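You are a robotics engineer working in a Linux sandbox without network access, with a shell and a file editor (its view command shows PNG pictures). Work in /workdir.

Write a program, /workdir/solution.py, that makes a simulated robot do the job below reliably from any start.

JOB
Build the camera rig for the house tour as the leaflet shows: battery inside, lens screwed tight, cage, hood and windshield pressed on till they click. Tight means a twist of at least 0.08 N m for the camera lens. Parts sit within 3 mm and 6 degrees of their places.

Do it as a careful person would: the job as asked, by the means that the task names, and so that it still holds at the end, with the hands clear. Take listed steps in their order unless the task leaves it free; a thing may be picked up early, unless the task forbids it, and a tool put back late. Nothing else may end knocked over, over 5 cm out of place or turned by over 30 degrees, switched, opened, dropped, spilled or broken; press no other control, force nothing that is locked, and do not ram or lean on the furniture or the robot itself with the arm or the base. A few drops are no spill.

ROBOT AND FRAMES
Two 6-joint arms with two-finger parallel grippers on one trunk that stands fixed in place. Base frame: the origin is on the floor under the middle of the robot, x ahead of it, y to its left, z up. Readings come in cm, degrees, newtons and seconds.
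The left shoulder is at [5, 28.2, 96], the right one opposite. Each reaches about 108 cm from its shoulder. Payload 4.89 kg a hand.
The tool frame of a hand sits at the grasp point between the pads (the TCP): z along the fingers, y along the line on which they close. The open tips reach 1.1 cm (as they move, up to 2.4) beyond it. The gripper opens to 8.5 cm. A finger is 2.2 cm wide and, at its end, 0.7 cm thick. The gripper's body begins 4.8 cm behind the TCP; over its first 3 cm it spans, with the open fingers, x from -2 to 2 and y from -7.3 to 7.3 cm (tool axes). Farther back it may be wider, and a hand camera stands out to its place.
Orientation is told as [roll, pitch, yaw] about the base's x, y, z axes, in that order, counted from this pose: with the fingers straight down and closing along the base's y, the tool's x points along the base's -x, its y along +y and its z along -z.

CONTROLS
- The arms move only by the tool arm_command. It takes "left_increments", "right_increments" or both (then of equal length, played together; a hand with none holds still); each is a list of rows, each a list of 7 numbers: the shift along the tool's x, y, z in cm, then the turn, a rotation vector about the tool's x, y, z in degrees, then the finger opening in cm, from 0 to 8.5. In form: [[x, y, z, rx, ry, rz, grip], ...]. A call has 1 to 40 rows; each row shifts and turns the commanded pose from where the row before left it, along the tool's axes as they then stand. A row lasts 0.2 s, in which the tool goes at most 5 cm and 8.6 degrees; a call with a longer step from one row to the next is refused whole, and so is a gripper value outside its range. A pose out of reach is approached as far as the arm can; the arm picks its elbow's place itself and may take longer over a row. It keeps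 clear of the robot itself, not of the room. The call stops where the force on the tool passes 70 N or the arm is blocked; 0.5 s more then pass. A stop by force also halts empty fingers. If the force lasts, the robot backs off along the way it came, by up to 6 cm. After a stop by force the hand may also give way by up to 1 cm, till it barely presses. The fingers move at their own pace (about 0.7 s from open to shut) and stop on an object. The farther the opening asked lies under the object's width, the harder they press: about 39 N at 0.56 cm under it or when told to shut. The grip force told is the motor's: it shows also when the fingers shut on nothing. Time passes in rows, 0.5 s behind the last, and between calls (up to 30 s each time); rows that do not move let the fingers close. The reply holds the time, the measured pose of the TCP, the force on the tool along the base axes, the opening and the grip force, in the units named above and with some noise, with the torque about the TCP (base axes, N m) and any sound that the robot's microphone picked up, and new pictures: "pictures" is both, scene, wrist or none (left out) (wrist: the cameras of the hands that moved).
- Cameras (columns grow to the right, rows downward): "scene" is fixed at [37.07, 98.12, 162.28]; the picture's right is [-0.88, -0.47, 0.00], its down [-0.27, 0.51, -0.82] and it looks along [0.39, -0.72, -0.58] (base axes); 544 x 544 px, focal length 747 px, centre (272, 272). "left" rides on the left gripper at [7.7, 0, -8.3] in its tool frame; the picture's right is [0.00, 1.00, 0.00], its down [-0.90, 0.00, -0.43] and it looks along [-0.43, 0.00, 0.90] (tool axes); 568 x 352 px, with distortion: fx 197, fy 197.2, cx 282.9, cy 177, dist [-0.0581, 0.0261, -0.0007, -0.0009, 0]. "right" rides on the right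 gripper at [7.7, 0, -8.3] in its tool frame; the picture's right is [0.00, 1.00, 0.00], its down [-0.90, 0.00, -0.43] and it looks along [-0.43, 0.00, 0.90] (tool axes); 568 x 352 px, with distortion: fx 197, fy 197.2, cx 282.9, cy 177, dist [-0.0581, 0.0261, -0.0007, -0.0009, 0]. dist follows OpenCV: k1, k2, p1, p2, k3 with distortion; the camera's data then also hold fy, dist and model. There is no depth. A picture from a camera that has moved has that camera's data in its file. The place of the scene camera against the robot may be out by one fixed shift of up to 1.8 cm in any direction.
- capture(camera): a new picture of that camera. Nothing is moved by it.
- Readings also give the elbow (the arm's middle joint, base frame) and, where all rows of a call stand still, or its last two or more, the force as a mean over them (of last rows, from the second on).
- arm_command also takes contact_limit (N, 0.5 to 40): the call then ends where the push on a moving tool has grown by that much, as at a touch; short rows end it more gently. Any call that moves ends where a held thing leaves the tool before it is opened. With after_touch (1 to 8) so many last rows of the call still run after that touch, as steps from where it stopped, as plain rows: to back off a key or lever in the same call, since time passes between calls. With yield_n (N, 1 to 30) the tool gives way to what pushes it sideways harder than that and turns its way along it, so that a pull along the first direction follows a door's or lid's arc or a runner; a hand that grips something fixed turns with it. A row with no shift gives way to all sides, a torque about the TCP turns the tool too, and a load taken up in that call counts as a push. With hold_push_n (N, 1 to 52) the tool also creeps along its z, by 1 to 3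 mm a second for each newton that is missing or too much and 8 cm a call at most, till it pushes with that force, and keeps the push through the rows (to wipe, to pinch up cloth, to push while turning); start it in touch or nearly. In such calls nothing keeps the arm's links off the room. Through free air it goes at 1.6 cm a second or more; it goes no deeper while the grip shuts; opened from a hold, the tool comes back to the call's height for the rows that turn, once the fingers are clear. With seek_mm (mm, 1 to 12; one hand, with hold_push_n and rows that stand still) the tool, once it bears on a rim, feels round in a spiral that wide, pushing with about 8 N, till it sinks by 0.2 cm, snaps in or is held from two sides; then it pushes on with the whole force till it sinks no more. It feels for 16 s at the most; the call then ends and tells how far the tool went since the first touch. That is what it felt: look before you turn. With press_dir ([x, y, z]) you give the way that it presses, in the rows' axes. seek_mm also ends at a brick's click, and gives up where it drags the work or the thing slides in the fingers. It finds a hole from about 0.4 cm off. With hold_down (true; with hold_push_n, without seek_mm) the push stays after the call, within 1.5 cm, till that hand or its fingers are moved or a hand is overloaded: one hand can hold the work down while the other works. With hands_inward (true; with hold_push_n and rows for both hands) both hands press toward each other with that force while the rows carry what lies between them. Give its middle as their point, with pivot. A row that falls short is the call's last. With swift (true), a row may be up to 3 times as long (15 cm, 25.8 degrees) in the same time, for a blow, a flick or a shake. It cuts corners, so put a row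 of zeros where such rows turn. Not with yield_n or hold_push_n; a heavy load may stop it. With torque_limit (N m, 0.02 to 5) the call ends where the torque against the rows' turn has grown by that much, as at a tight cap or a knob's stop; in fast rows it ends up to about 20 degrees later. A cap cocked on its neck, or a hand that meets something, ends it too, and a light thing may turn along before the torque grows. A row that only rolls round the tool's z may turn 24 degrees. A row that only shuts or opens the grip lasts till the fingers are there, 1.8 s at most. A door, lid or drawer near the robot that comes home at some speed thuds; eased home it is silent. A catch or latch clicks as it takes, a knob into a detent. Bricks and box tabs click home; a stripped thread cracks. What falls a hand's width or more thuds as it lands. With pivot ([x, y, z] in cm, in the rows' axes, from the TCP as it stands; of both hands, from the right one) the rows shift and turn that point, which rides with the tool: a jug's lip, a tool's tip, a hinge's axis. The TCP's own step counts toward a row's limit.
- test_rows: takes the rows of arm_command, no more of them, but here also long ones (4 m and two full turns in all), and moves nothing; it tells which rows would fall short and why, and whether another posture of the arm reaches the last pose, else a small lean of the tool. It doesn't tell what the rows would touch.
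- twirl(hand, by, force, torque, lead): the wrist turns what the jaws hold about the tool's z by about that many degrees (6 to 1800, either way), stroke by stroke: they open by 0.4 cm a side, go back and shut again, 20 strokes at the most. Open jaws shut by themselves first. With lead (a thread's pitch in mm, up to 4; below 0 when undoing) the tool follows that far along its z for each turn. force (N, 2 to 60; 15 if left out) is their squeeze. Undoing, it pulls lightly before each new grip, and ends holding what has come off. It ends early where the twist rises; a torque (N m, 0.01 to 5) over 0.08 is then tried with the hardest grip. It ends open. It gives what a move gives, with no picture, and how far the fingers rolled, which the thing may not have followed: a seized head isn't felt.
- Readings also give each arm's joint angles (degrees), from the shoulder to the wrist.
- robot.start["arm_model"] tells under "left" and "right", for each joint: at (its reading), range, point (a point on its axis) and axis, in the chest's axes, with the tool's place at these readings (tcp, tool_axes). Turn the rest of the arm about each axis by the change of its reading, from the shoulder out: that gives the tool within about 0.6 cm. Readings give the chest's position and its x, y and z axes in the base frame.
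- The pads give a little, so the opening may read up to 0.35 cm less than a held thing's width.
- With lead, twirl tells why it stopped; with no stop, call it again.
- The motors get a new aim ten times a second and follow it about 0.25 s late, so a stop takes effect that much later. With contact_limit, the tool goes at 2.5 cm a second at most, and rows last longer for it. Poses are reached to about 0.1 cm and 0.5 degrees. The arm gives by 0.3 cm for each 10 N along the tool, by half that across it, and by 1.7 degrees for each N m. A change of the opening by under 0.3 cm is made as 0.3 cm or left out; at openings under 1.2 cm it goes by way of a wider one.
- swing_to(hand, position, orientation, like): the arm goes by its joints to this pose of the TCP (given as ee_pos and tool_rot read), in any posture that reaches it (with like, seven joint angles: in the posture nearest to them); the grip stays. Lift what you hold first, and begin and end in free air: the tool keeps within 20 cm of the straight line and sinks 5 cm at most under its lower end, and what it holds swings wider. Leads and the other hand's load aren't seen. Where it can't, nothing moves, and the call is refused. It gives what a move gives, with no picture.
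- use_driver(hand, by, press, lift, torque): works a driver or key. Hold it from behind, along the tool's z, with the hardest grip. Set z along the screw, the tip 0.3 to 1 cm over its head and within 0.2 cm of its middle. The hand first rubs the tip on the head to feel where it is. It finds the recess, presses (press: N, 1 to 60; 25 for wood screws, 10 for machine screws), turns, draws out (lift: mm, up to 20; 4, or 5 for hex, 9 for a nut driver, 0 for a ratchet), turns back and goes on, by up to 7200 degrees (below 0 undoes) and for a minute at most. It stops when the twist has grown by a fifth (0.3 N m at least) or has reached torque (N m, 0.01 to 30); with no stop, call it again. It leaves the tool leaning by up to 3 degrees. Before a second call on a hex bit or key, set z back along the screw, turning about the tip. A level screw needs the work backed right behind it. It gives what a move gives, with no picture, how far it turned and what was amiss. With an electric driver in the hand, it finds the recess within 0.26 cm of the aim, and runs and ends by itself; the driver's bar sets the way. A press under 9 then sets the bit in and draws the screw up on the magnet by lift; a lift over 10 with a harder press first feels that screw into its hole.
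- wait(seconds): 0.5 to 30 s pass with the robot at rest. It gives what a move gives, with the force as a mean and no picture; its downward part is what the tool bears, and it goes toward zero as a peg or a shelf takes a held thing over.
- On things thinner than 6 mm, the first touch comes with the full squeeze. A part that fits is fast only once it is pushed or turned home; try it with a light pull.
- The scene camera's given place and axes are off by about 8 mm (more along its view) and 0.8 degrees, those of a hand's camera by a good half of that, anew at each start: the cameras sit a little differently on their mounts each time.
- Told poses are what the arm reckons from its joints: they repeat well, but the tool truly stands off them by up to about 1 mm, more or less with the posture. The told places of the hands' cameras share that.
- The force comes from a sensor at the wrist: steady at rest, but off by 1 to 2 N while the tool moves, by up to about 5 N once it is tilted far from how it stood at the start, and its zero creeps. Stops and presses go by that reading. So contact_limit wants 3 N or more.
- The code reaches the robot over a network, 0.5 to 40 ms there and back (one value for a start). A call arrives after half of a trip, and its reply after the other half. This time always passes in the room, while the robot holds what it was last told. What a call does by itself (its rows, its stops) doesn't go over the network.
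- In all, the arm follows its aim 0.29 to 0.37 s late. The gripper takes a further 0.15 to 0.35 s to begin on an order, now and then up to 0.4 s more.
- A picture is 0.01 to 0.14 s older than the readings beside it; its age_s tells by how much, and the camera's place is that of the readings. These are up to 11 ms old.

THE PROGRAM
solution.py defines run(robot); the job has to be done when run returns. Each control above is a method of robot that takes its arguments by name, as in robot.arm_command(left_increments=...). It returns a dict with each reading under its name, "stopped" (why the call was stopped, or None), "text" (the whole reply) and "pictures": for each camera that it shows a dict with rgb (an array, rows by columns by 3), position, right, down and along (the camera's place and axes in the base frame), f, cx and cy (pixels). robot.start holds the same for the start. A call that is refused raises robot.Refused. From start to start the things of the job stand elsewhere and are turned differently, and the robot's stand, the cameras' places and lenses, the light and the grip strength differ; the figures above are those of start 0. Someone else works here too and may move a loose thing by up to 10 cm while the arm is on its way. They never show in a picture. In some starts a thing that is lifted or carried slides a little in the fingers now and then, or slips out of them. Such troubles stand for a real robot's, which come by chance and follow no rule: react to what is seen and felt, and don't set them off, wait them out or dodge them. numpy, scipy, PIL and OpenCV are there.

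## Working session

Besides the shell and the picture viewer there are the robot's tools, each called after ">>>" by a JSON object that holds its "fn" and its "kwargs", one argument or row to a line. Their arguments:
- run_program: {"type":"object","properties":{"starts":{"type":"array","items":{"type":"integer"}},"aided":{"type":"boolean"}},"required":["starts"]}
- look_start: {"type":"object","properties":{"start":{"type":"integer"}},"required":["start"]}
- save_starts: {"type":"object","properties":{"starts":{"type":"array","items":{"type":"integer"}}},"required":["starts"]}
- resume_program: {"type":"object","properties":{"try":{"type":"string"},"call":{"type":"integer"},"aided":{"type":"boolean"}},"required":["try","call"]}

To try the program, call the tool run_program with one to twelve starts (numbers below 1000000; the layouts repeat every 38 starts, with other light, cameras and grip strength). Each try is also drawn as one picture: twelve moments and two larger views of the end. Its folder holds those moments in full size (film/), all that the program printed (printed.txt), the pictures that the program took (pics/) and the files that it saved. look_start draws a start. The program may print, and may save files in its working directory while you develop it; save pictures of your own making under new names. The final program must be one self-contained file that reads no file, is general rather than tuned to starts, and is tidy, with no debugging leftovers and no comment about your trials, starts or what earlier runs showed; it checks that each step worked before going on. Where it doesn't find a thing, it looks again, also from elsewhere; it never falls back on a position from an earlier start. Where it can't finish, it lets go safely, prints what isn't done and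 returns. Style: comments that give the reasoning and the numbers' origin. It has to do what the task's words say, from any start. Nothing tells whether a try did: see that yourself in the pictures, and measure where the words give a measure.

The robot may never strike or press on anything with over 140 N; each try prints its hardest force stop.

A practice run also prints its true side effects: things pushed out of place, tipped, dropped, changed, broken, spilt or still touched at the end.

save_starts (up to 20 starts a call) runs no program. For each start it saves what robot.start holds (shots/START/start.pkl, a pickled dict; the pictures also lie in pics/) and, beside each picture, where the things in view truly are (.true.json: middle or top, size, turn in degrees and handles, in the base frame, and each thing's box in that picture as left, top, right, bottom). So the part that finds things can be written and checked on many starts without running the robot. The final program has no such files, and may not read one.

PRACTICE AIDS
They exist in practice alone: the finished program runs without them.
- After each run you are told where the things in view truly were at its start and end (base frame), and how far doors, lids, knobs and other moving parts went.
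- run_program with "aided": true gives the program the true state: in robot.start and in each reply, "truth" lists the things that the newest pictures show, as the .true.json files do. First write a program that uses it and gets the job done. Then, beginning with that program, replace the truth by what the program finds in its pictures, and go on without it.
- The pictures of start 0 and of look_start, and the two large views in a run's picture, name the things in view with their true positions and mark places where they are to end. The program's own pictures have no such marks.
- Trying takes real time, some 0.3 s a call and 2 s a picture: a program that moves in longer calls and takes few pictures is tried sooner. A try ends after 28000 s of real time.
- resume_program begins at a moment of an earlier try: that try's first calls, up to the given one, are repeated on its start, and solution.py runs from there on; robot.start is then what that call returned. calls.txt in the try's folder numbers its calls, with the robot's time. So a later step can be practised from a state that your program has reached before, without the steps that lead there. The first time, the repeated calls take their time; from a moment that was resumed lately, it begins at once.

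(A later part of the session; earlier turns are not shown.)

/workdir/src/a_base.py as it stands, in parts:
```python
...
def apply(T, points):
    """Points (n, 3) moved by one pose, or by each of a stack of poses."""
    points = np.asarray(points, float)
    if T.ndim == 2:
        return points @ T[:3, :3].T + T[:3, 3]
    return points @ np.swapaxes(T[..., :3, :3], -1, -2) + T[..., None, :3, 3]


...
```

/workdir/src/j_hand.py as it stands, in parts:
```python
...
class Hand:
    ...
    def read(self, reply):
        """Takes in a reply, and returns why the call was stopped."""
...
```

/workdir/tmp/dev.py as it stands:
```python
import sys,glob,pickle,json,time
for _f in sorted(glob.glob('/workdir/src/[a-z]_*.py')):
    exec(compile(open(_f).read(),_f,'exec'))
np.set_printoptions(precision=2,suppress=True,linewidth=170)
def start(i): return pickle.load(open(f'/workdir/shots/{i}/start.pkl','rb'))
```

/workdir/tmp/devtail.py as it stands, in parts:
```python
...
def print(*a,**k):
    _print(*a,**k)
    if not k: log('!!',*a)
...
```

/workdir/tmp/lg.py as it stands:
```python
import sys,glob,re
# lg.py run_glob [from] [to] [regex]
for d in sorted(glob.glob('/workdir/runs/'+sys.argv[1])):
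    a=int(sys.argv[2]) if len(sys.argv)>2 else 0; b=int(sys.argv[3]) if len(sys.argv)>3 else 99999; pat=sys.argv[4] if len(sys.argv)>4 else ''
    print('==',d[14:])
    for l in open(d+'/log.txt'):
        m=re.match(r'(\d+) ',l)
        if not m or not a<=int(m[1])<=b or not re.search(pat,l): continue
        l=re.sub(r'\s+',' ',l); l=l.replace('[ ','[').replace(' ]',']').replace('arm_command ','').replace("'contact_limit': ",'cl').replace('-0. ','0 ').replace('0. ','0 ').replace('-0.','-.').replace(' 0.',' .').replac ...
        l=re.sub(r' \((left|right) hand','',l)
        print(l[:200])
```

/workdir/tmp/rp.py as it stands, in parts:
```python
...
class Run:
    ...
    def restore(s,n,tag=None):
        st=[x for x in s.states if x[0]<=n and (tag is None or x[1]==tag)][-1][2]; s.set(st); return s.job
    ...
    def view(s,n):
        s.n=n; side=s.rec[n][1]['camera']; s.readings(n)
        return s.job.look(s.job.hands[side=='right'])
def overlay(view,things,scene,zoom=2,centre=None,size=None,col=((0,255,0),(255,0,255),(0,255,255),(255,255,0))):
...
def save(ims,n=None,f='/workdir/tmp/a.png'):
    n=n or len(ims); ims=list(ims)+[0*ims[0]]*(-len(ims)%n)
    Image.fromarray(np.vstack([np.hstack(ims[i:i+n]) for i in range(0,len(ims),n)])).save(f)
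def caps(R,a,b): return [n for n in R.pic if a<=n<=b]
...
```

>>> {"fn": "run_program", "kwargs": {
  "starts": [25,26,29,32,33,34,35,38,39,40]
}}

```text
start 25: the program ran to its end; ended at 1306 s after 451 calls; force stops 0; side effects: none; picture: runs/041_start25/film.png
truly, at the start (base frame, cm): tripod grip middle [77.3, 4.6, 79.0], turned -173.0 degrees; battery pack middle [93.2, 36.7, 77.9], turned -103.0 degrees; video camera middle [75.1, 39.7, 76.6], turned 59.0 degrees; video light middle [67.4, -37.9, 77.2], turned -43.0 degrees; light filter middle [73.9, -33.0, 77.4], turned -90.0 degrees; microphone middle [73.2, -12.4, 78.0], turned 69.0 degrees; camera cage middle [82.9, 25.5, 77.4], turned -144.0 degrees; camera lens middle [65.7, -28.7, 75.5], turned -66.0 degrees; lens hood middle [81.7, -12.3, 75.5], turned -80.0 degrees; foam windshield middle [69.1, -19.3, 77.6], turned -102.0 degrees; parts board middle [81.2, 32.1, 75.0], turned -89.0 degrees; parts board middle [81.0, -25.5, 75.2], turned -90.0 degrees
truly, at the end (base frame, cm): tripod grip middle [78.6, 0.1, 79.0], turned -90.0 degrees; video camera middle [76.3, 0.1, 89.0], turned -90.0 degrees; video light middle [76.4, -6.8, 89.4], turned -90.0 degrees; light filter middle [75.4, -6.7, 91.4], turned 90.0 degrees; microphone middle [76.5, 6.8, 90.3], turned -45.0 degrees; camera cage middle [76.5, 0.1, 85.4], turned -90.0 degrees; camera lens middle [73.5, 0.1, 89.6], turned 90.0 degrees; lens hood middle [71.5, 0.1, 89.6], turned -90.0 degrees; foam windshield middle [76.5, 6.8, 93.3], turned -58.0 degrees
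Looking again, since the battery has slipped out of the left hand.
Looking again, since the windshield is no longer where it was.
Done.
calls 451 2308s cpu 300s

start 26: the program ran to its end; ended at 1639 s after 589 calls; force stops 0; side effects: rig shield on the floor; picture: runs/041_start26/film.png
truly, at the start (base frame, cm): tripod grip middle [87.3, 5.6, 79.0], turned -35.0 degrees; battery pack middle [77.8, 33.8, 77.9], turned -30.0 degrees; video camera middle [92.3, 49.9, 76.4], turned -164.0 degrees; video light middle [86.7, -17.9, 78.0], turned -170.0 degrees; light filter middle [78.4, -27.2, 77.4], turned -100.0 degrees; microphone middle [104.5, -17.3, 78.0], turned -180.0 degrees; camera cage middle [91.0, 25.0, 77.4], turned 152.0 degrees; camera lens middle [79.7, -18.0, 76.3], turned 117.0 degrees; lens hood middle [75.4, -10.7, 75.6], turned -75.0 degrees; foam windshield middle [96.7, -26.1, 77.6], turned -4.0 degrees
truly, at the end (base frame, cm): tripod grip middle [84.8, 5.1, 79.0], turned -90.0 degrees; video camera middle [82.5, 5.2, 89.0], turned -90.0 degrees; video light middle [82.4, -1.8, 89.4], turned -89.0 degrees; light filter middle [81.4, -1.7, 91.4], turned -89.0 degrees; microphone middle [82.7, 11.8, 90.3], turned -130.0 degrees; camera cage middle [82.7, 5.1, 85.4], turned -90.0 degrees; camera lens middle [79.6, 5.2, 89.6], turned -90.0 degrees; lens hood middle [77.7, 5.2, 89.6], turned -90.0 degrees; foam windshield middle [37.7, 16.9, 1.7], turned -17.0 degrees
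Looking again, since the fingers did not close on the microphone as they should.
Looking again, since the windshield has slipped out of the right hand.
Looking again, since the windshield is not found.
Looking again, since the windshield is not found.
Looking again, since the windshield is not found.
Looking again, since the windshield is not found.
Giving up, since the windshield is not found.
Not done: windshield
calls 589 2589s cpu 366s

start 29: the program ran to its end; ended at 1428 s after 526 calls; force stops 1, the hardest at 74 N; side effects: none; picture: runs/041_start29/film.png
truly, at the start (base frame, cm): tripod grip middle [80.1, 14.8, 79.0], turned -96.0 degrees; battery pack middle [95.6, 31.0, 77.1], turned -102.0 degrees; video camera middle [69.8, 47.8, 76.6], turned 16.0 degrees; video light middle [66.6, -20.8, 78.0], turned -114.0 degrees; light filter middle [73.7, -26.6, 77.4], turned -71.0 degrees; microphone middle [87.4, -24.9, 78.8], turned 41.0 degrees; camera cage middle [84.1, 48.9, 77.4], turned 78.0 degrees; camera lens middle [67.8, -28.4, 76.1], turned -167.0 degrees; lens hood middle [87.4, -3.3, 75.5], turned -5.0 degrees; foam windshield middle [70.0, -8.6, 77.6], turned -15.0 degrees; parts board middle [78.7, 43.7, 75.0], turned -99.0 degrees; parts board middle [78.0, -17.2, 75.2], turned -71.0 degrees
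truly, at the end (base frame, cm): tripod grip middle [79.0, 10.2, 79.0], turned -90.0 degrees; video camera middle [76.7, 10.2, 89.0], turned -90.0 degrees; video light middle [76.6, 3.4, 89.4], turned -90.0 degrees; microphone middle [62.8, 54.2, 75.5], turned -175.0 degrees; camera cage middle [76.9, 10.2, 85.4], turned -90.0 degrees; camera lens middle [73.8, 10.2, 89.6], turned 90.0 degrees; lens hood middle [71.9, 10.2, 89.6], turned 90.0 degrees; foam windshield middle [62.5, 57.2, 76.0], turned -24.0 degrees; parts board middle [78.7, 43.7, 75.0], turned -99.0 degrees
Looking again, since the tripod is no longer where it was.
Looking again, since the filter is no longer where it was.
Looking again, since the windshield is caught on something.
Looking again, since the windshield and the microphone are not seen as they should be.
Looking again, since the left arm was stopped.
Looking again, since the right arm was stopped.
Giving up, since the windshield has slipped out of the left hand.
Not done: microphone, windshield
calls 526 2433s cpu 297s

start 32: the simulator could not run this start; take another

start 33: the program did not end by itself; ended at 1061 s after 369 calls; force stops 0; side effects: none; picture: runs/041_start33/film.png
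truly, at the start (base frame, cm): tripod grip middle [73.2, -0.3, 79.0], turned -103.0 degrees; battery pack middle [68.3, 26.5, 77.9], turned -140.0 degrees; video camera middle [75.8, 44.0, 76.3], turned 93.0 degrees; video light middle [91.4, -16.3, 78.0], turned -123.0 degrees; light filter middle [75.8, -34.8, 77.4], turned -86.0 degrees; microphone middle [65.5, -20.1, 78.0], turned -179.0 degrees; camera cage middle [89.6, 36.0, 77.4], turned 128.0 degrees; camera lens middle [82.2, -15.9, 76.3], turned 121.0 degrees; lens hood middle [69.5, -37.8, 75.5], turned 116.0 degrees; foam windshield middle [71.9, -20.8, 77.6], turned 145.0 degrees; parts board middle [80.5, 30.3, 75.0], turned -89.0 degrees; parts board middle [82.3, -26.7, 75.2], turned -86.0 degrees
truly, at the end (base frame, cm): tripod grip middle [78.9, 0.2, 79.0], turned -89.0 degrees; video camera middle [76.6, 0.2, 89.0], turned -89.0 degrees; video light middle [76.6, -6.7, 89.4], turned -89.0 degrees; light filter middle [75.6, -6.7, 91.4], turned -89.0 degrees; microphone middle [76.7, 6.9, 90.3], turned 109.0 degrees; camera cage middle [76.8, 0.2, 85.4], turned -89.0 degrees; camera lens middle [73.7, 0.2, 89.6], turned -89.0 degrees; lens hood middle [71.8, 0.2, 89.6], turned 91.0 degrees; foam windshield middle [70.1, -13.7, 75.7], turned -176.0 degrees; leaflet middle [109.6, 3.5, 87.3], turned -89.0 degrees; parts board middle [81.5, -35.9, 75.2], turned -102.0 degrees
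Looking again, since the fingers did not close on the cage as they should.
Looking again, since the windshield is no longer where it was.

start 34: the program ran to its end; ended at 1479 s after 556 calls; force stops 0; side effects: none; picture: runs/041_start34/film.png
truly, at the start (base frame, cm): tripod grip middle [81.0, 9.0, 79.0], turned 38.0 degrees; battery pack middle [71.2, 43.0, 77.9], turned 67.0 degrees; video camera middle [72.3, 24.7, 75.8], turned 1.0 degrees; video light middle [86.5, -33.0, 78.0], turned 107.0 degrees; light filter middle [72.0, -29.9, 77.4], turned -94.0 degrees; microphone middle [96.0, -25.1, 78.0], turned -89.0 degrees; camera cage middle [91.5, 48.1, 77.4], turned -40.0 degrees; camera lens middle [70.1, -12.0, 76.3], turned 84.0 degrees; lens hood middle [75.5, -19.8, 75.8], turned -176.0 degrees; foam windshield middle [96.2, -20.5, 75.7], turned -91.0 degrees; parts board middle [83.5, 41.1, 75.0], turned -82.0 degrees
truly, at the end (base frame, cm): tripod grip middle [78.9, 0.1, 79.0], turned -88.0 degrees; video camera middle [76.5, 0.0, 89.0], turned -88.0 degrees; video light middle [76.8, -6.9, 89.4], turned -89.0 degrees; light filter middle [75.8, -6.9, 91.4], turned 91.0 degrees; microphone middle [76.6, 6.8, 90.3], turned -29.0 degrees; camera cage middle [76.8, 0.0, 85.4], turned -88.0 degrees; camera lens middle [73.7, -0.1, 89.6], turned 92.0 degrees; lens hood middle [71.8, -0.1, 89.6], turned 92.0 degrees; foam windshield middle [76.6, 6.8, 93.3], turned 9.0 degrees; parts board middle [83.5, 41.1, 75.0], turned -82.0 degrees
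Looking again, since the cage is no longer where it was.
Looking again, since the windshield has slipped out of the left hand.
Looking again, since the windshield is not found.
Done.
calls 556 2493s cpu 317s

start 35: the program did not end by itself; ended at 371 s after 185 calls; force stops 0; side effects: none; picture: runs/041_start35/film.png
truly, at the start (base frame, cm): tripod grip middle [76.6, 8.0, 79.0], turned -21.0 degrees; battery pack middle [66.4, 31.9, 77.1], turned -59.0 degrees; video camera middle [87.5, 45.8, 76.6], turned -121.0 degrees; video light middle [83.6, -9.9, 78.0], turned -126.0 degrees; light filter middle [73.9, -28.0, 77.4], turned -90.0 degrees; microphone middle [84.0, -31.2, 78.8], turned -19.0 degrees; camera cage middle [83.3, 30.5, 77.4], turned -117.0 degrees; camera lens middle [67.2, -17.2, 75.9], turned -36.0 degrees; lens hood middle [65.7, -25.2, 75.0], turned -151.0 degrees; foam windshield middle [98.4, -24.5, 75.7], turned 88.0 degrees; parts board middle [81.3, 38.9, 75.0], turned -91.0 degrees; parts board middle [81.0, -20.5, 75.2], turned -90.0 degrees
truly, at the end (base frame, cm): tripod grip middle [76.3, 4.2, 79.0], turned -90.0 degrees; battery pack middle [74.2, 4.2, 82.3], turned -90.0 degrees; video camera middle [87.5, 45.8, 76.6], turned -121.0 degrees; video light middle [83.6, -9.9, 78.0], turned -126.0 degrees; light filter middle [73.9, -28.0, 77.4], turned -90.0 degrees; microphone middle [84.0, -31.2, 78.8], turned -19.0 degrees; camera cage middle [83.4, 30.5, 77.4], turned -113.0 degrees; camera lens middle [67.2, -17.2, 75.9], turned -36.0 degrees; lens hood middle [65.7, -25.2, 75.0], turned -151.0 degrees; foam windshield middle [98.4, -24.5, 75.7], turned 88.0 degrees; parts board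 middle [81.0, -20.5, 75.2], turned -90.0 degrees; leaflet middle [108.5, 3.8, 87.3], turned -90.0 degrees; parts board middle [81.3, 38.9, 75.0], turned -91.0 degrees
Looking again, since the battery has slipped out of the left hand.
Looking again, since the cage has slipped out of the left hand.

start 38: the program ran to its end; ended at 1281 s after 466 calls; force stops 0; side effects: none; picture: runs/041_start38/film.png
truly, at the start (base frame, cm): tripod grip middle [86.8, 2.1, 79.0], turned 171.0 degrees; battery pack middle [85.2, 19.5, 77.9], turned -178.0 degrees; video camera middle [73.5, 27.3, 76.6], turned -30.0 degrees; video light middle [86.6, -27.7, 78.0], turned -104.0 degrees; light filter middle [76.2, -37.8, 77.4], turned -100.0 degrees; microphone middle [91.3, -41.8, 78.8], turned -21.0 degrees; camera cage middle [93.0, 33.6, 77.4], turned 111.0 degrees; camera lens middle [68.9, -34.7, 75.7], turned 88.0 degrees; lens hood middle [98.2, -32.3, 75.5], turned 140.0 degrees; foam windshield middle [75.5, -24.9, 77.6], turned -68.0 degrees; parts board middle [85.7, 29.8, 75.0], turned -82.0 degrees
truly, at the end (base frame, cm): tripod grip middle [79.6, 0.1, 79.0], turned -90.0 degrees; video camera middle [77.3, 0.2, 89.0], turned -89.0 degrees; video light middle [77.3, -6.8, 89.4], turned -92.0 degrees; light filter middle [76.4, -6.7, 91.4], turned 88.0 degrees; microphone middle [77.5, 6.8, 90.3], turned 81.0 degrees; camera cage middle [77.5, 0.1, 85.4], turned -89.0 degrees; camera lens middle [74.4, 0.1, 89.6], turned -89.0 degrees; lens hood middle [72.5, 0.1, 89.6], turned -89.0 degrees; foam windshield middle [77.5, 6.8, 93.3], turned -73.0 degrees
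Looking again, since the battery and the tripod are not seen as they should be.
Looking again, since the fingers did not close on the windshield as they should.
Done.
calls 466 2301s cpu 294s

start 39: the program ran to its end; ended at 1346 s after 502 calls; force stops 0; side effects: none; picture: runs/041_start39/film.png
truly, at the start (base frame, cm): tripod grip middle [84.2, -0.8, 79.0], turned -24.0 degrees; battery pack middle [75.6, 18.8, 77.9], turned 176.0 degrees; video camera middle [72.5, 38.8, 76.3], turned 13.0 degrees; video light middle [101.2, -29.3, 77.2], turned -160.0 degrees; light filter middle [77.2, -39.8, 77.4], turned -78.0 degrees; microphone middle [101.8, -36.5, 75.1], turned 100.0 degrees; camera cage middle [84.7, 21.3, 77.4], turned 85.0 degrees; camera lens middle [80.2, -26.3, 76.3], turned -14.0 degrees; lens hood middle [89.8, -40.8, 75.8], turned -167.0 degrees; foam windshield middle [90.8, -19.8, 77.6], turned -165.0 degrees; parts board middle [82.6, -30.9, 75.2], turned -78.0 degrees
truly, at the end (base frame, cm): tripod grip middle [79.8, 0.2, 79.0], turned -90.0 degrees; video camera middle [77.5, 0.3, 89.0], turned -90.0 degrees; video light middle [77.4, -6.7, 89.4], turned -92.0 degrees; light filter middle [76.4, -6.7, 91.4], turned -92.0 degrees; microphone middle [77.7, 6.9, 90.3], turned -1.0 degrees; camera cage middle [77.7, 0.2, 85.4], turned -90.0 degrees; camera lens middle [74.6, 0.3, 89.6], turned -91.0 degrees; lens hood middle [72.7, 0.3, 89.6], turned -90.0 degrees; foam windshield middle [77.7, 6.9, 93.3], turned -133.0 degrees
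Looking again, since the tripod is no longer where it was.
Looking again, since the camera has slipped out of the left hand.
Looking again, since the microphone has slipped out of the right hand.
Done.
calls 502 2333s cpu 308s

start 40: the program ran to its end; ended at 1224 s after 439 calls; force stops 0; side effects: none; picture: runs/041_start40/film.png
truly, at the start (base frame, cm): tripod grip middle [79.7, -3.8, 79.0], turned -165.0 degrees; battery pack middle [80.2, 12.7, 77.9], turned 111.0 degrees; video camera middle [72.2, 34.0, 76.5], turned 92.0 degrees; video light middle [65.8, -24.4, 77.2], turned 2.0 degrees; light filter middle [74.7, -41.8, 77.4], turned -94.0 degrees; microphone middle [98.5, -43.8, 75.1], turned 82.0 degrees; camera cage middle [94.7, 21.8, 77.1], turned -147.0 degrees; camera lens middle [87.8, -32.9, 76.3], turned -169.0 degrees; lens hood middle [86.5, -23.4, 75.8], turned -21.0 degrees; foam windshield middle [94.0, -26.5, 77.6], turned -66.0 degrees; parts board middle [82.3, -34.8, 75.2], turned -94.0 degrees; parts board middle [79.8, 21.3, 75.0], turned -88.0 degrees
truly, at the end (base frame, cm): tripod grip middle [77.0, -1.8, 79.0], turned -91.0 degrees; video camera middle [74.7, -1.8, 89.0], turned -91.0 degrees; video light middle [74.6, -8.7, 89.4], turned -91.0 degrees; light filter middle [73.6, -8.6, 91.4], turned -91.0 degrees; microphone middle [75.0, 4.9, 90.3], turned -4.0 degrees; camera cage middle [74.9, -1.8, 85.4], turned -91.0 degrees; camera lens middle [71.9, -1.7, 89.6], turned 89.0 degrees; lens hood middle [70.0, -1.7, 89.6], turned -91.0 degrees; foam windshield middle [75.0, 4.9, 93.3], turned -86.0 degrees
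Looking again, since the fingers did not close on the lens as they should.
Done.
calls 439 2237s cpu 265s
```

```bash
cd /workdir; free -m; df -h /workdir | tail -1; cat /sys/fs/cgroup/memory.max /sys/fs/cgroup/memory.events 2>/dev/null; tail -3 runs/041_start33/printed.txt runs/041_start35/printed.txt; tail -2 runs/041_start33/calls.txt; python tmp/lg.py '041_start33' 330 999 | cut -c1-170 | tail -5; python tmp/lg.py '041_start35' 150 999 | cut -c1-170 | tail; ls runs/041_start32
```

```text
               total        used        free      shared  buff/cache   available
Mem:            3984         358        3623          13         228        3625
Swap:              0           0           0
/dev/vda        252G  3.4G   78G   5% /
368 1035.7 s capture
369 1060.8 s arm_command
368 SEATED light [0 .03 -.03 .07 .06 -.02] .86 g0.3 [0 .05 -.06 .2 .04 -.22] .82 g0.3 
368 SEATED filter [.02 .02 -.04 -.03 0 -.07] .82 g0.7 [.02 -.02 -.13 -.73 .22 -.33] .82 g0.7 
368 SEATED microphone [-.04 -.03 -.03 .07 -.07 .] .79 g1.0 [-.03 .01 -.05 .42 -.19 .] .78 g1.0 
368 find windshield .72 [70.11 -13.64 75.7] [.04 1. .02] 
368 plan windshield right w3.4 lean 29 final 1724s 
== 041_start35
185 SEATED battery [-.01 .01 .01 0 -.02 -.01] .87 g1.3 [-.03 .07 .03 .6 .09 .18] .87 g1.3 
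185 UNSEATED cage [.01 -.01 -.01 -.09 .1 .07] .21 g-2.7 [.09 -.13 1.06 -2.09 -.17 -.76] .22 g-2.7 
185 find cage .82 [83.33 30.51 77.29] [0 -.01 1.] 
log.txt
pics
printed.txt
rec.pkl
solution.py
states.pkltail: option used in invalid context -- 3
```

```bash
cd /workdir && python tmp/lg.py '041_start29' 370 999 | grep -v SEATED | cut -c1-210; python tmp/lg.py '041_start26' 290 420 | grep -v SEATED | cut -c1-210 | tail -22
```

```text
== 041_start29
372 closed microphone 1.58 
373 plan microphone right held final 2039s 
377 load [-.02 -.03 .03 .26 .23 -.] .81 host [.02 -.03 -.03 .01 -.04 -.02] .75 rel [-.14 .09 4.9 .32 -.03 .] 
380 load [-.08 0 .05 .12 -.62 .] .73 host [.01 -.03 -.03 .02 -.03 -.05] .74 rel [-.07 .08 2.32 .44 -.67 -.] 
382 > r {cl7} [-.5, .6, 1.5] [row 21] 
382 at [-.01 .01 .05 -.05 -.17 -.] 
386 plan windshield left w3.4 lean 0 final 2073s 
390 confirm [.07 -.05 .03 .21 -.03 -2.14] .74 
394 closed windshield 2.45 
395 > l {cl15} [.4, .3, .3] [row 4): the held thing left the tool; the commanded pose is now the measured one] 
397 !! Looking again, since the windshield is caught on something. 
440 find windshield .82 [70 -8.79 77.4] [0 0 1.] 
440 plan windshield left w3.4 lean 0 final 2188s 
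444 confirm [.05 -.07 .02 .37 .13 -1.13] .71 
448 closed windshield 2.45 
449 plan windshield left held final 2207s 
453 load [.15 -.03 .13 -.1 -1.42 -.05] .79 host [-.02 -.01 -.06 0 -.01 .01] .87 rel [-.01 .06 7.23 .16 -1.6 .] 
457 load [.06 .01 0 .22 -.79 -.11] .75 host [.01 -.01 -.05 0 -.02 .1] .83 rel [.14 .05 4.23 .33 -.81 -.] 
460 at [.11 0 3.17 -.08 -.21 -.] 
462 load [.78 .12 -2.01 1.3 4.6 -.05] .54 host [.12 -.02 -.12 0 -.01 .08] .33 rel [.99 .12 1.23 1.19 4.38 -.] 
464 !! Looking again, since the windshield and the microphone are not seen as they should be. 
483 find microphone .72 [71.99 50.18 81.08] [.06 .21 .97] 
490 load [-.45 .04 1.99 .53 -25.66 .66] .57 
493 > l {} [-4.4, 2.4, 9.3] [heard: snap, row 1): the force on the tool passed its limit at 74 N (the readings are from after the stop); the commanded pose is now the mea] 
493 !! Looking again, since the left arm was stopped. 
504 > r {} [.0, .7, -.6] [heard: pop, row 1): the held thing left the tool; the commanded pose is now the measured one] 
504 !! Looking again, since the right arm was stopped. 
505 > r {} [.2, .4, .6] [heard: snap] 
518 find left board .00 [81.16 44.64 75.] [0 0 1.] 
522 find microphone .61 [62.58 54.24 75.37] [.02 .98 .18] 
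525 !! Giving up, since the windshield has slipped out of the left hand. 
526 !! Not done: microphone, windshield 
526 !! calls 526 2433s cpu 297s 
308 plan microphone right w1.6 lean 30 final 1129s 
311 confirm [.12 .06 .04 .03 -.02 -4.82] .91 
315 closed microphone 1.55 
316 plan microphone right held final 1152s 
320 load [-.06 -.13 .17 .22 -.18 .04] .69 host [.05 -.04 -.04 .05 0 -.05] .75 rel [-.04 -.3 4.97 .47 -.2 .] 
324 load [.06 .07 -.07 .45 -1.03 .] .66 host [.04 -.02 -.03 .06 0 -.15] .74 rel [.09 .05 2.1 .54 -.97 -.] 
326 > r {cl7} [-.8, 1.6, -.3] [row 21] 
326 at [.03 .03 -.03 .17 -.46 .] 
330 plan windshield right w3.4 lean 15 final 1604s 
336 confirm [.07 .05 .14 -.2 -.34 3.06] .72 
340 > r {} [.2, .1, .2] [row 1): the held thing left the tool; the commanded pose is now the measured one] 
340 closed windshield 2.99 
341 plan windshield right held final 1625s 
345 load [-.23 -.06 .1 -2.38 10.96 -.] .77 host [-.06 -.03 -.03 0 -.01 .05] .74 rel [-.27 .09 7.11 -2.2 10.89 -.] 
348 load [-.06 .07 .02 -.33 2.07 -.21] .74 host [-.07 -.03 -.02 0 .02 .03] .74 rel [-.04 .04 4.37 -.48 1.88 -.] 
350 > r {} [.2, 1.1, -.7] [heard: thud] 
351 > r {cl4} [.2, 1.1, -.1] [heard: thud, thud] 
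351 at [0 0 3.21 .1 .06 -.] 
353 load [-.46 -.12 1.27 5.02 -25.36 -.01] .37 host [-.08 -.01 -.03 0 .02 .07] .71 rel [-.46 -.13 4.48 5.11 -25.36 -.] 
355 !! Looking again, since the windshield has slipped out of the right hand. 
396 find windshield .00 [142.35 29.95 76.75] [.01 .94 -.35] 
396 !! Looking again, since the windshield is not found. 
```

```bash
cd /workdir && cat > tmp/t51.py <<'E'
exec(open('/workdir/tmp/rp.py').read())
ims=[]
for run,a,b in (('041_start26',347,353),('041_start29',456,462)):
  R=Run(run)
  for n in caps(R,a,b):
    J=R.restore(n); v=R.view(n); mic=J.parts[8]
    ims.append(overlay(v,[mic],[t for t in J.scene if t.name!='windshield'],2,apply(mic.pose,9*Z),380))
  for n in range(a-9,b+2):
    name,k,c=R.rec[n]
    if name!='arm_command': continue
    s='left' if 'left_increments' in k else 'right'; r=np.array(k[s+'_increments'])
    print(n,s,len(r),r[-1,6],c[s+'_ee_pos'],c[s+'_width'],c[s+'_gripper_force'],c['t'])
save(ims,4)
E
python tmp/t51.py; python tmp/lg.py '041*' 0 999 'windshield|at \[.* 3\.[0-9]' | grep -v 'find\|plan' | cut -c1-150
```

```text
338 right 10 4.779999999999999 [96.43, -26.11, 78.6] 4.82 0.1 938.0
339 right 4 4.779999999999999 [96.51, -26.06, 77.97] 4.82 0.1 939.6
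340 right 1 2.3 [96.56, -26.05, 77.95] 2.99 13.3 941.9
341 right 5 2.3 [96.55, -26.04, 81.0] 2.45 2.8 943.9
342 right 22 2.3 [82.51, 11.86, 100.81] 2.45 3.0 949.9
343 left 24 8.5 [82.2, 21.45, 99.18] 8.53 0.1 956.0
346 right 2 2.3 [82.34, 11.46, 97.99] 2.45 2.8 959.3
349 right 1 2.3 [82.33, 11.38, 97.99] 2.45 2.9 965.2
350 right 1 3.15 [82.33, 11.39, 97.99] 3.2 0.0 966.4
351 right 9 3.15 [82.33, 11.36, 96.8] 3.2 0.1 969.1
354 right 1 2.3 [82.33, 11.36, 96.8] 2.27 0.1 1000.9
447 left 3 4.779999999999999 [70.15, -8.84, 78.08] 4.79 0.1 1237.3
448 left 1 2.3 [70.15, -8.85, 78.07] 2.45 3.4 1238.7
449 left 5 2.3 [70.21, -8.87, 81.09] 2.45 2.8 1240.7
450 left 31 2.3 [76.91, 16.79, 100.84] 2.45 3.0 1248.3
451 right 22 8.5 [67.9, 13.04, 98.98] 8.53 0.0 1254.3
454 left 2 2.3 [76.87, 16.8, 98.05] 2.45 3.3 1257.3
455 left 1 2.3 [76.79, 16.65, 97.85] 2.45 2.8 1258.3
458 left 1 2.3 [76.83, 16.72, 97.86] 2.45 3.2 1261.0
459 left 1 3.15 [76.83, 16.72, 97.86] 3.24 0.5 1262.5
460 left 9 3.15 [76.77, 16.66, 96.79] 3.24 0.9 1265.1
463 left 1 2.3 [76.79, 16.67, 96.83] 2.38 3.7 1268.2
== 041_start25
357 !! Looking again, since the windshield is no longer where it was. 
411 closed windshield 2.45 
422 at [-.03 -.07 3.28 -.22 -.29 -.] 
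425 at [-.01 -.03 2. 3.38 .46 -.] 
429 SEATED windshield [.01 -.07 0 0 -.03 -.] .76 g1.3 [.02 0 .11 .72 -.17 .] .78 g1.3 
450 SEATED windshield 
== 041_start26
340 closed windshield 2.99 
351 at [0 0 3.21 .1 .06 -.] 
355 !! Looking again, since the windshield has slipped out of the right hand. 
396 UNSEATED windshield [-.05 .04 0 0 -.04 .] .27 g-2.9 [-.1 .13 2.69 3.79 .39 .] .28 g-2.9 
396 !! Looking again, since the windshield is not found. 
441 UNSEATED windshield [-.02 .03 0 0 0 -.] .28 g-2.9 [.11 -.15 .14 -2.34 -2.71 .] .28 g-2.9 
441 !! Looking again, since the windshield is not found. 
486 UNSEATED windshield [-.03 .03 0 -.01 -.05 .] .28 g-2.9 [-.07 .02 2.96 3.15 .34 -.] .28 g-2.9 
486 !! Looking again, since the windshield is not found. 
537 UNSEATED windshield [-.02 .02 0 -.01 -.03 -.] .29 g-2.9 [-.05 .28 2.76 4.14 -.87 -.] .31 g-2.9 
537 !! Looking again, since the windshield is not found. 
586 UNSEATED windshield [-.02 .04 .01 0 -.01 -.] .27 g-2.9 [-.11 -.19 .44 -1.96 .99 -.] .25 g-2.9 
586 !! Giving up, since the windshield is not found. 
589 !! Not done: windshield 
== 041_start29
394 closed windshield 2.45 
397 !! Looking again, since the windshield is caught on something. 
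448 closed windshield 2.45 
460 at [.11 0 3.17 -.08 -.21 -.] 
464 !! Looking again, since the windshield and the microphone are not seen as they should be. 
525 !! Giving up, since the windshield has slipped out of the left hand. 
526 !! Not done: microphone, windshield 
== 041_start32
275 !! Looking again, since the windshield is no longer where it was. 
== 041_start33
324 !! Looking again, since the windshield is no longer where it was. 
== 041_start34
325 closed windshield 2.48 
375 closed windshield 2.45 
387 at [-.03 -.01 3.81 .22 .21 .] 
417 at [-.09 .02 3.26 .11 .13 -.] 
421 !! Looking again, since the windshield has slipped out of the left hand. 
463 UNSEATED windshield [.05 0 0 0 .03 -.] .26 g-2.7 [-.19 -.12 4.22 .15 -.32 .] .30 g-1.9 
463 !! Looking again, since the windshield is not found. 
506 UNSEATED windshield [.03 -.01 -.01 0 .04 -.] .25 g-3.0 [.16 .15 3.66 1.64 -2.38 -.] .28 g-2.9 
514 closed windshield 2.48 
528 at [.03 -.06 3.15 .12 -.19 .] 
535 SEATED windshield [.04 0 0 .03 .01 -.] .75 g1.2 [.05 .02 0 .77 -.12 .] .75 g1.3 
555 SEATED windshield 
== 041_start35
== 041_start38
366 !! Looking again, since the fingers did not close on the windshield as they should. 
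420 closed windshield 2.43 
433 at [-.02 -.06 3.21 .15 .07 -.] 
440 SEATED windshield [.04 -.01 .02 .01 -.01 -.] .77 g0.9 [-.01 -.01 .13 .23 -.18 .] .78 g0.9 
465 SEATED windshield 
== 041_start39
453 closed windshield 2.4 
467 at [.08 .02 3.22 -.02 -.17 .] 
474 SEATED windshield [-.02 .02 0 -.03 -.03 .] .78 g0.9 [-.01 .02 -.01 -.02 -.22 -.] .79 g0.9 
501 SEATED windshield 
== 041_start40
391 closed windshield 2.4 
404 at [0 -.08 3.2 .13 -.06 .] 
411 SEATED windshield [.03 .02 .02 -.03 0 .] .76 g0.8 [-.05 .01 .06 -.38 .99 .] .75 g0.7 
438 SEATED windshield 
```

```bash
cd /workdir; wc -l src/*.py; cat src/m_job.py
```

```text
   100 src/a_base.py
   196 src/b_shape.py
    92 src/c_bulk.py
   137 src/d_robot.py
   135 src/e_parts.py
   171 src/f_view.py
   156 src/g_fit.py
   183 src/h_search.py
   130 src/i_grasp.py
   211 src/j_hand.py
   400 src/k_bench.py
   177 src/l_plan.py
   330 src/m_job.py
  2418 total


# ----------------------------------------------------------------------------------------------
# The job
# ----------------------------------------------------------------------------------------------

# The sockets have 0.6 mm of play to each side, about as much as sight and arm err. If a part
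# lands on the rim, these offsets are tried in turn.
NUDGES = [(0, 0)] * 2 + [(radius * np.cos(a), radius * np.sin(a))
                         for radius, start in ((0.09, 0), (0.16, 30), (0.22, 0))
                         for a in np.radians(start + np.array([0, 180, 60, 240, 120, 300]))]


class Job(Planner):
    @property
    def snaps(self):
        return sum(hand.snaps for hand in self.hands)

    # Picking up and putting down

    def pick(self, hand, part, grip, T):
        """Returns empty-handed if a close look calls for another plan."""
        self.park(self.other(hand))
        hand.jaws(grip.opening)
        self.travel(hand, T @ shift(z=-BACK))
        before = part.pose
        self.confirm(part, self.look(hand))
        goal = part.like(part.pose, before) @ inv(before) @ T
        distance, angle = gap(goal, T)
        if distance > 0.5 or angle > 4:
            return
        if grip.flush:      # a lean of one degree would lift a tip by a third of the edge's height
            goal = frame(goal[:3, 3], -Z, goal[:3, 0])
        lift = (part.rim + 1) * (part.pose[:3, :3] @ part.way) if part.lodged else HOVER * Z
        self.close_on(hand, part, goal, grip)
        hand.take(part)
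        if hand.line(pose(lift) @ hand.aim, 0.7, contact_limit=15):
            self.let_go(hand)
            raise Trouble(f"the {part.name} is caught on something")

    def close_on(self, hand, part, T, grip):
        hand.settle(T @ shift(z=1.5 - BACK))
        hand.line(T @ shift(z=-0.6), 0.5, contact_limit=6)
        hand.line(T, 0.2, contact_limit=6)
        if gap(hand.T, T)[0] < 0.3:
            if grip.flush:      # the tips feel the table, then slide along it step by step
                hand.line(T @ shift(z=1.2), 0.1, contact_limit=3.5)
                tips = hand.aim @ shift(z=fingertip(hand.width))
                for hand.opening in grip.width + np.array([0.8, 0.4, 0.1, -0.2]):
                    hand.rows(np.array([tips @ shift(z=-fingertip(hand.opening))] * 2))
            hand.jaws(grip.shut)
            # The pads give by up to 0.35 cm, and foam by more.
            if not hand.empty and -0.45 - part.squeeze < hand.width - grip.width < 0.25:
                return
        self.withdraw(hand, grip.opening)
        raise Trouble(f"the fingers did not close on the {part.name} as they should")

    def withdraw(self, hand, opening):
        hand.jaws(min(opening, 8.5))
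        path = hand.aim @ pose(np.outer(np.arange(1, BACK + 1), -Z))
        hand.follow(path[np.isfinite(hand.strain(hand.kin.inverse(path)))], contact_limit=8)

    def let_go(self, hand):
        part, hand.load = hand.load, None
        self.withdraw(hand, hand.width + (2.2 if part.squeeze else 1.4))       # foam springs back

    def put_down(self, hand, part, T):
        """Returns with the part still in hand if it has slid too far for this place."""
        self.park(self.other(hand))
        self.travel(hand, shift(z=HOVER) @ T @ hand.grasp)
        view = self.look(hand)
        self.check_for_moves(view)
        self.measure_load(hand, [view])
        if not self.has_room(hand, shift(z=0.1) @ T @ hand.grasp):
            return
        hand.settle(shift(z=0.7) @ T @ hand.grasp)
        hand.line(shift(z=-0.8) @ T @ hand.grasp, 0.12, contact_limit=3.5)
        if part.pose[2, 3] > T[2, 3] + 0.4:
            hand.line(shift(z=HOVER) @ hand.aim)
            raise Trouble(f"something is in the way of setting the {part.name} down")
        self.let_go(hand)
        part.pose = T
        part.views = [self.look(hand)]

    def has_room(self, hand, T):
        return hand.room(T[None], hand_bulk(hand.width), self.clutter(hand.load))[0] > 0

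    # Mounting

    def measure(self, hand):
        """Both cameras' view of the held part and of the rig that it is to go on."""
        part = hand.load
        views = [self.look(h) for h in self.hands]
        self.follow_rig(views)
        support = self.measure_load(hand, views, self.rig_freedoms(part.host))
        if support[part] < 0.4 or support[part.host] < 0.4:
            raise Trouble(f"the {part.name} and the {part.host.name} are not seen as they should be")

    def mount(self, hand, part, T):
        """Returns with the part still in hand if it has slid too far to go on."""
        helper, seat = self.other(hand), inv(part.host.pose) @ T

        def over_seat(height, nudge=(0, 0)):
            aside = frame((0, 0, 0), part.way, X)[:3, :2] @ nudge
            return part.host.pose @ seat @ pose(height * part.way + aside) @ hand.grasp

        self.park(helper)
        self.travel(hand, over_seat(part.rim + HOVER))
        try:
            if part in (self.lens, self.hood):
                steady = Grip(5.6, HOLD[None], np.zeros(1))
                helper.jaws(steady.opening)
                self.travel(helper, self.camera.pose @ HOLD @ shift(z=-BACK))
                self.measure(hand)
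                self.close_on(helper, self.camera, self.camera.pose @ HOLD, steady)
            else:
                helper.jaws(8.5)
                self.travel(helper, self.viewpoints(helper, part, T))
                self.measure(hand)
            self.insert(hand, part, over_seat)
        finally:
            try:
                if hand.load and (part.on or self.back_out(hand, part.rim + HOVER)):
                    self.let_go(hand)
            finally:
                if helper.opening == 0:
                    self.withdraw(helper, 7.0)
        if not hand.load:
            views = [self.look(h) for h in self.hands]
            self.follow_rig(views)
            self.check_seat(part, views)
            if not part.on:
                raise Trouble(f"the {part.name} does not sit as it should")

    def back_out(self, hand, height):
        """Draws the held part back to this height over its seat; tells if it sticks."""
        part = hand.load
        way = part.home[:3, :3] @ part.way
        return hand.line(pose(max(height - part.height, 0) * way) @ hand.aim, 0.3, contact_limit=12)

    def insert(self, hand, part, over_seat):
        """Feels the held part into its socket and fastens it."""
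        # The rig rocks under about 10 N on an end of the cage.
        feel = 10 if part in (self.battery, self.cage, self.camera) else 7
        height = part.rim + 0.4
        for nudge in NUDGES:
            if part is self.lens and not twirlable(hand.grasp):
                return
            deepest, deep_enough = -0.5, 0.5
            if not self.has_room(hand, over_seat(0.25)):
                if not (part.slack and self.has_room(hand, over_seat(part.slack))):
                    return
                deepest, deep_enough = part.slack, part.slack + 0.4
            hand.settle(over_seat(height))
            self.measure(hand)
            hand.settle(over_seat(height, nudge))
            if part.squeeze:
                self.ease_on(hand, part, over_seat(part.rim - 0.7, nudge))
            else:
                snaps = self.snaps
                hand.line(over_seat(deepest, nudge), 0.13, contact_limit=feel)
                if part.height < deep_enough and part is self.lens:
                    self.screw(hand)
                elif part.height < deep_enough:
                    part.fast = not part.push or self.snaps > snaps or self.push(hand, part)
                    part.on = part.fast or part is self.cage        # the hood would fall off
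            if part.on:
                return
            # A part that is well in only eases off, to be centred anew.
            height = part.height + 0.3 if part.height < part.rim - 0.6 else part.rim + 0.4
            self.back_out(hand, height)
        raise Trouble(f"the {part.name} does not go on")

    def ease_on(self, hand, part, T):
        """Squeezed foam does not go over the microphone. So the fingers give way, and lead it on
        with the last of their grip, in which it slides back if it lands on the rim."""
        try:
            hand.jaws(3.15)
            hand.line(T, 0.13, contact_limit=4)
            self.measure(hand)
            part.on = part.height < part.rim - 0.4
        finally:
            if part.on:     # far enough not to topple; it slides the rest by itself
                hand.line(shift(z=min(2 - part.height, 0)) @ hand.aim, 0.13, contact_limit=4)
            else:
                hand.jaws(part.squeeze)

    def push(self, hand, part, slack=0.8):
        """Pushes ever harder till the part clicks; slowly, so as to overshoot by 3 N at most."""
        snaps, way = self.snaps, part.home[:3, :3] @ part.way
        goal = pose(-(slack + part.push / 10) * way) @ hand.aim
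        for force in part.push * np.array([1, 1.3, 1.65]):
            if not hand.line(goal, 0.06, contact_limit=float(force)):
                hand.line(hand.T)       # eases off, as the arm does by itself after a stop
            if self.snaps > snaps:
                return True
        return False

    def screw(self, hand):
        """Turns the lens till it is tight, once a light pull has shown that its thread has caught."""
        start = hand.aim
        hand.rows(start @ turn(Z, np.linspace(0, CATCH, 10)[1:]), hold_push_n=5)
        if not hand.line(hand.aim @ shift(z=-0.7), 0.08, contact_limit=4):
            return hand.settle(start @ shift(z=-0.7))
        self.lens.on = True
        hand.rows(np.array([hand.aim] * 4), hold_push_n=4)
        for _ in range(6):      # the thread is three turns of 1 mm; 0.08 N m are asked for
            hand.twirl(by=360, force=20, torque=0.15, lead=1)
            self.lens.fast = "torque asked for" in hand.text
            if self.lens.fast:
                return
        raise Trouble("the lens does not get tight")

    def press(self, part):
        """Presses the cage (in its tray) or the windshield home with the shut fingertips."""
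        before = part.pose
        found = self.touch(apply(before, (3.4 if part is self.cage else 5.7) * Z), (0, 15), 0 * Z)
        if not found:
            raise Trouble(f"there is no room to press the {part.name}")
        hand, T = found
        self.park(self.other(hand))
        hand.jaws(min(hand.opening, 4.5))       # open enough to look past the fingers
        self.travel(hand, shift(z=HOVER + 1) @ T)
        self.follow_rig([self.look(hand)])
        hand.jaws(0)
        T = part.pose @ inv(before) @ T
        hand.settle(shift(z=0.6) @ T)
        part.fast = self.push(hand, part, 1.0 + part.height)
        hand.line(shift(z=HOVER) @ T, 0.5)
        if not part.fast:
            raise Trouble(f"the {part.name} does not click")

    def drag(self, part):
        """Draws a part that no grasp reaches into the open, with the fingertips on its top."""
        moves = np.vstack([length * turn(Z, range(0, 360, 20))[:, :3, 0] for length in (3, 5, 7)])
        others = self.clutter(part)
        # Things that are as near as the pictures err count as touched, not as in the way.
        gaps = np.array([part.bulk.at(pose(share * moves + 0.4 * Z) @ part.pose).clearance(others)
                         for share in np.linspace(0, 1, 6)])
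        places = np.c_[(part.middle + moves)[:, :2], np.full(len(moves), TABLE_TOP)]
        free = (gaps.min(0) > min(gaps[0, 0], 0) - 0.15) & (places[:, 0] > self.edge + 6)
        merit = self.openness(part, places) - 0.3 * np.maximum(places[:, 0] - 85, 0)
        for place in part.dragged_from:
            merit += np.minimum(np.linalg.norm((places - place)[:, :2], axis=1), 8)
        top = np.r_[part.middle[:2], apply(part.pose, part.shape.hull)[:, 2].max()]
        for move in moves[free][np.argsort(-merit[free])[:12]]:
            found = self.touch(top, (0, 25, 45, 60), move)
            if found:
                hand, T = found
                self.park(self.other(hand))
                hand.jaws(0)
                self.travel(hand, shift(z=HOVER) @ T)
                hand.line(shift(z=-0.8) @ T, 0.13, contact_limit=4)
                hand.line(shift(z=-0.1) @ hand.aim)     # about 5 N
                hand.line(pose(move) @ hand.aim, 0.4, contact_limit=12)
                hand.line(shift(z=HOVER) @ hand.aim, 0.7, contact_limit=8)
                part.dragged_from.append(part.middle)
                part.pose = pose(move) @ part.pose
                raise Trouble(f"the {part.name} had to be drawn into the open")
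        raise Trouble(f"no grasp brings the {part.name} to its place")

    # The whole

    def advance(self, part):
        """One move toward having the part in its place."""
        if part.pose is None:
            raise Trouble(f"the {part.name} is not found")
        if part is self.tripod and part not in self.loads:
            part.seat = self.rig_place()
            if np.allclose(part.seat, part.pose):
                part.on = part.fast = True
                return
        goal = part.host.pose @ part.seat if part.host else part.seat
        for hand in self.hands:
            if hand.load not in (None, part):
                return self.put_down(hand, hand.load, self.rest_for(hand))
        if part.on:
            if part is self.lens:
                raise Trouble("the lens is on but not tight")
            return self.press(part)
        leg = self.plan(part, goal)
        if not leg:
            if part in self.loads or part.lodged:
                raise Trouble(f"no grasp brings the {part.name} to its place")
            return self.drag(part)
        hand, grip, T, end, final = leg
        if hand.load is not part:
            self.pick(hand, part, grip, T)
        elif final and part.host:
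            self.mount(hand, part, end)
        else:
            self.put_down(hand, part, end)
            part.on = part.fast = final and not hand.load

    def undone(self):
        return [part for part in self.parts if not (part.on and part.fast)]

    def clear(self, hand):
        """Lays down whatever the hand still holds, and takes the hand away."""
        if hand.load:
            self.put_down(hand, hand.load, self.rest_for(hand))
        self.park(hand)


def run(robot):
    job, troubles, informed = Job(robot), 0, False
    for _ in range(100):        # a part takes two moves, and two more for each change of grasp
        try:
            if not informed:
                job.take_stock()
                informed = True
            if job.undone():
                job.advance(job.undone()[0])
            if not job.undone():
                job.inspect()
                if not job.undone():
                    break
                raise Trouble(f"the {job.undone()[0].name} does not sit as it should")
        except (Trouble, robot.Refused) as why:
            troubles, informed = troubles + 1, False
            if troubles > 6:
                print(f"Giving up, since {why}.")
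                break
            print(f"Looking again, since {why}.")
    for hand in job.hands:
        try:
            job.clear(hand)
        except (Trouble, robot.Refused) as why:
            print(f"The {hand.side} hand stays where it is, since {why}.")
    print("Not done: " + ", ".join(part.name for part in job.undone()) if job.undone() else "Done.")
```

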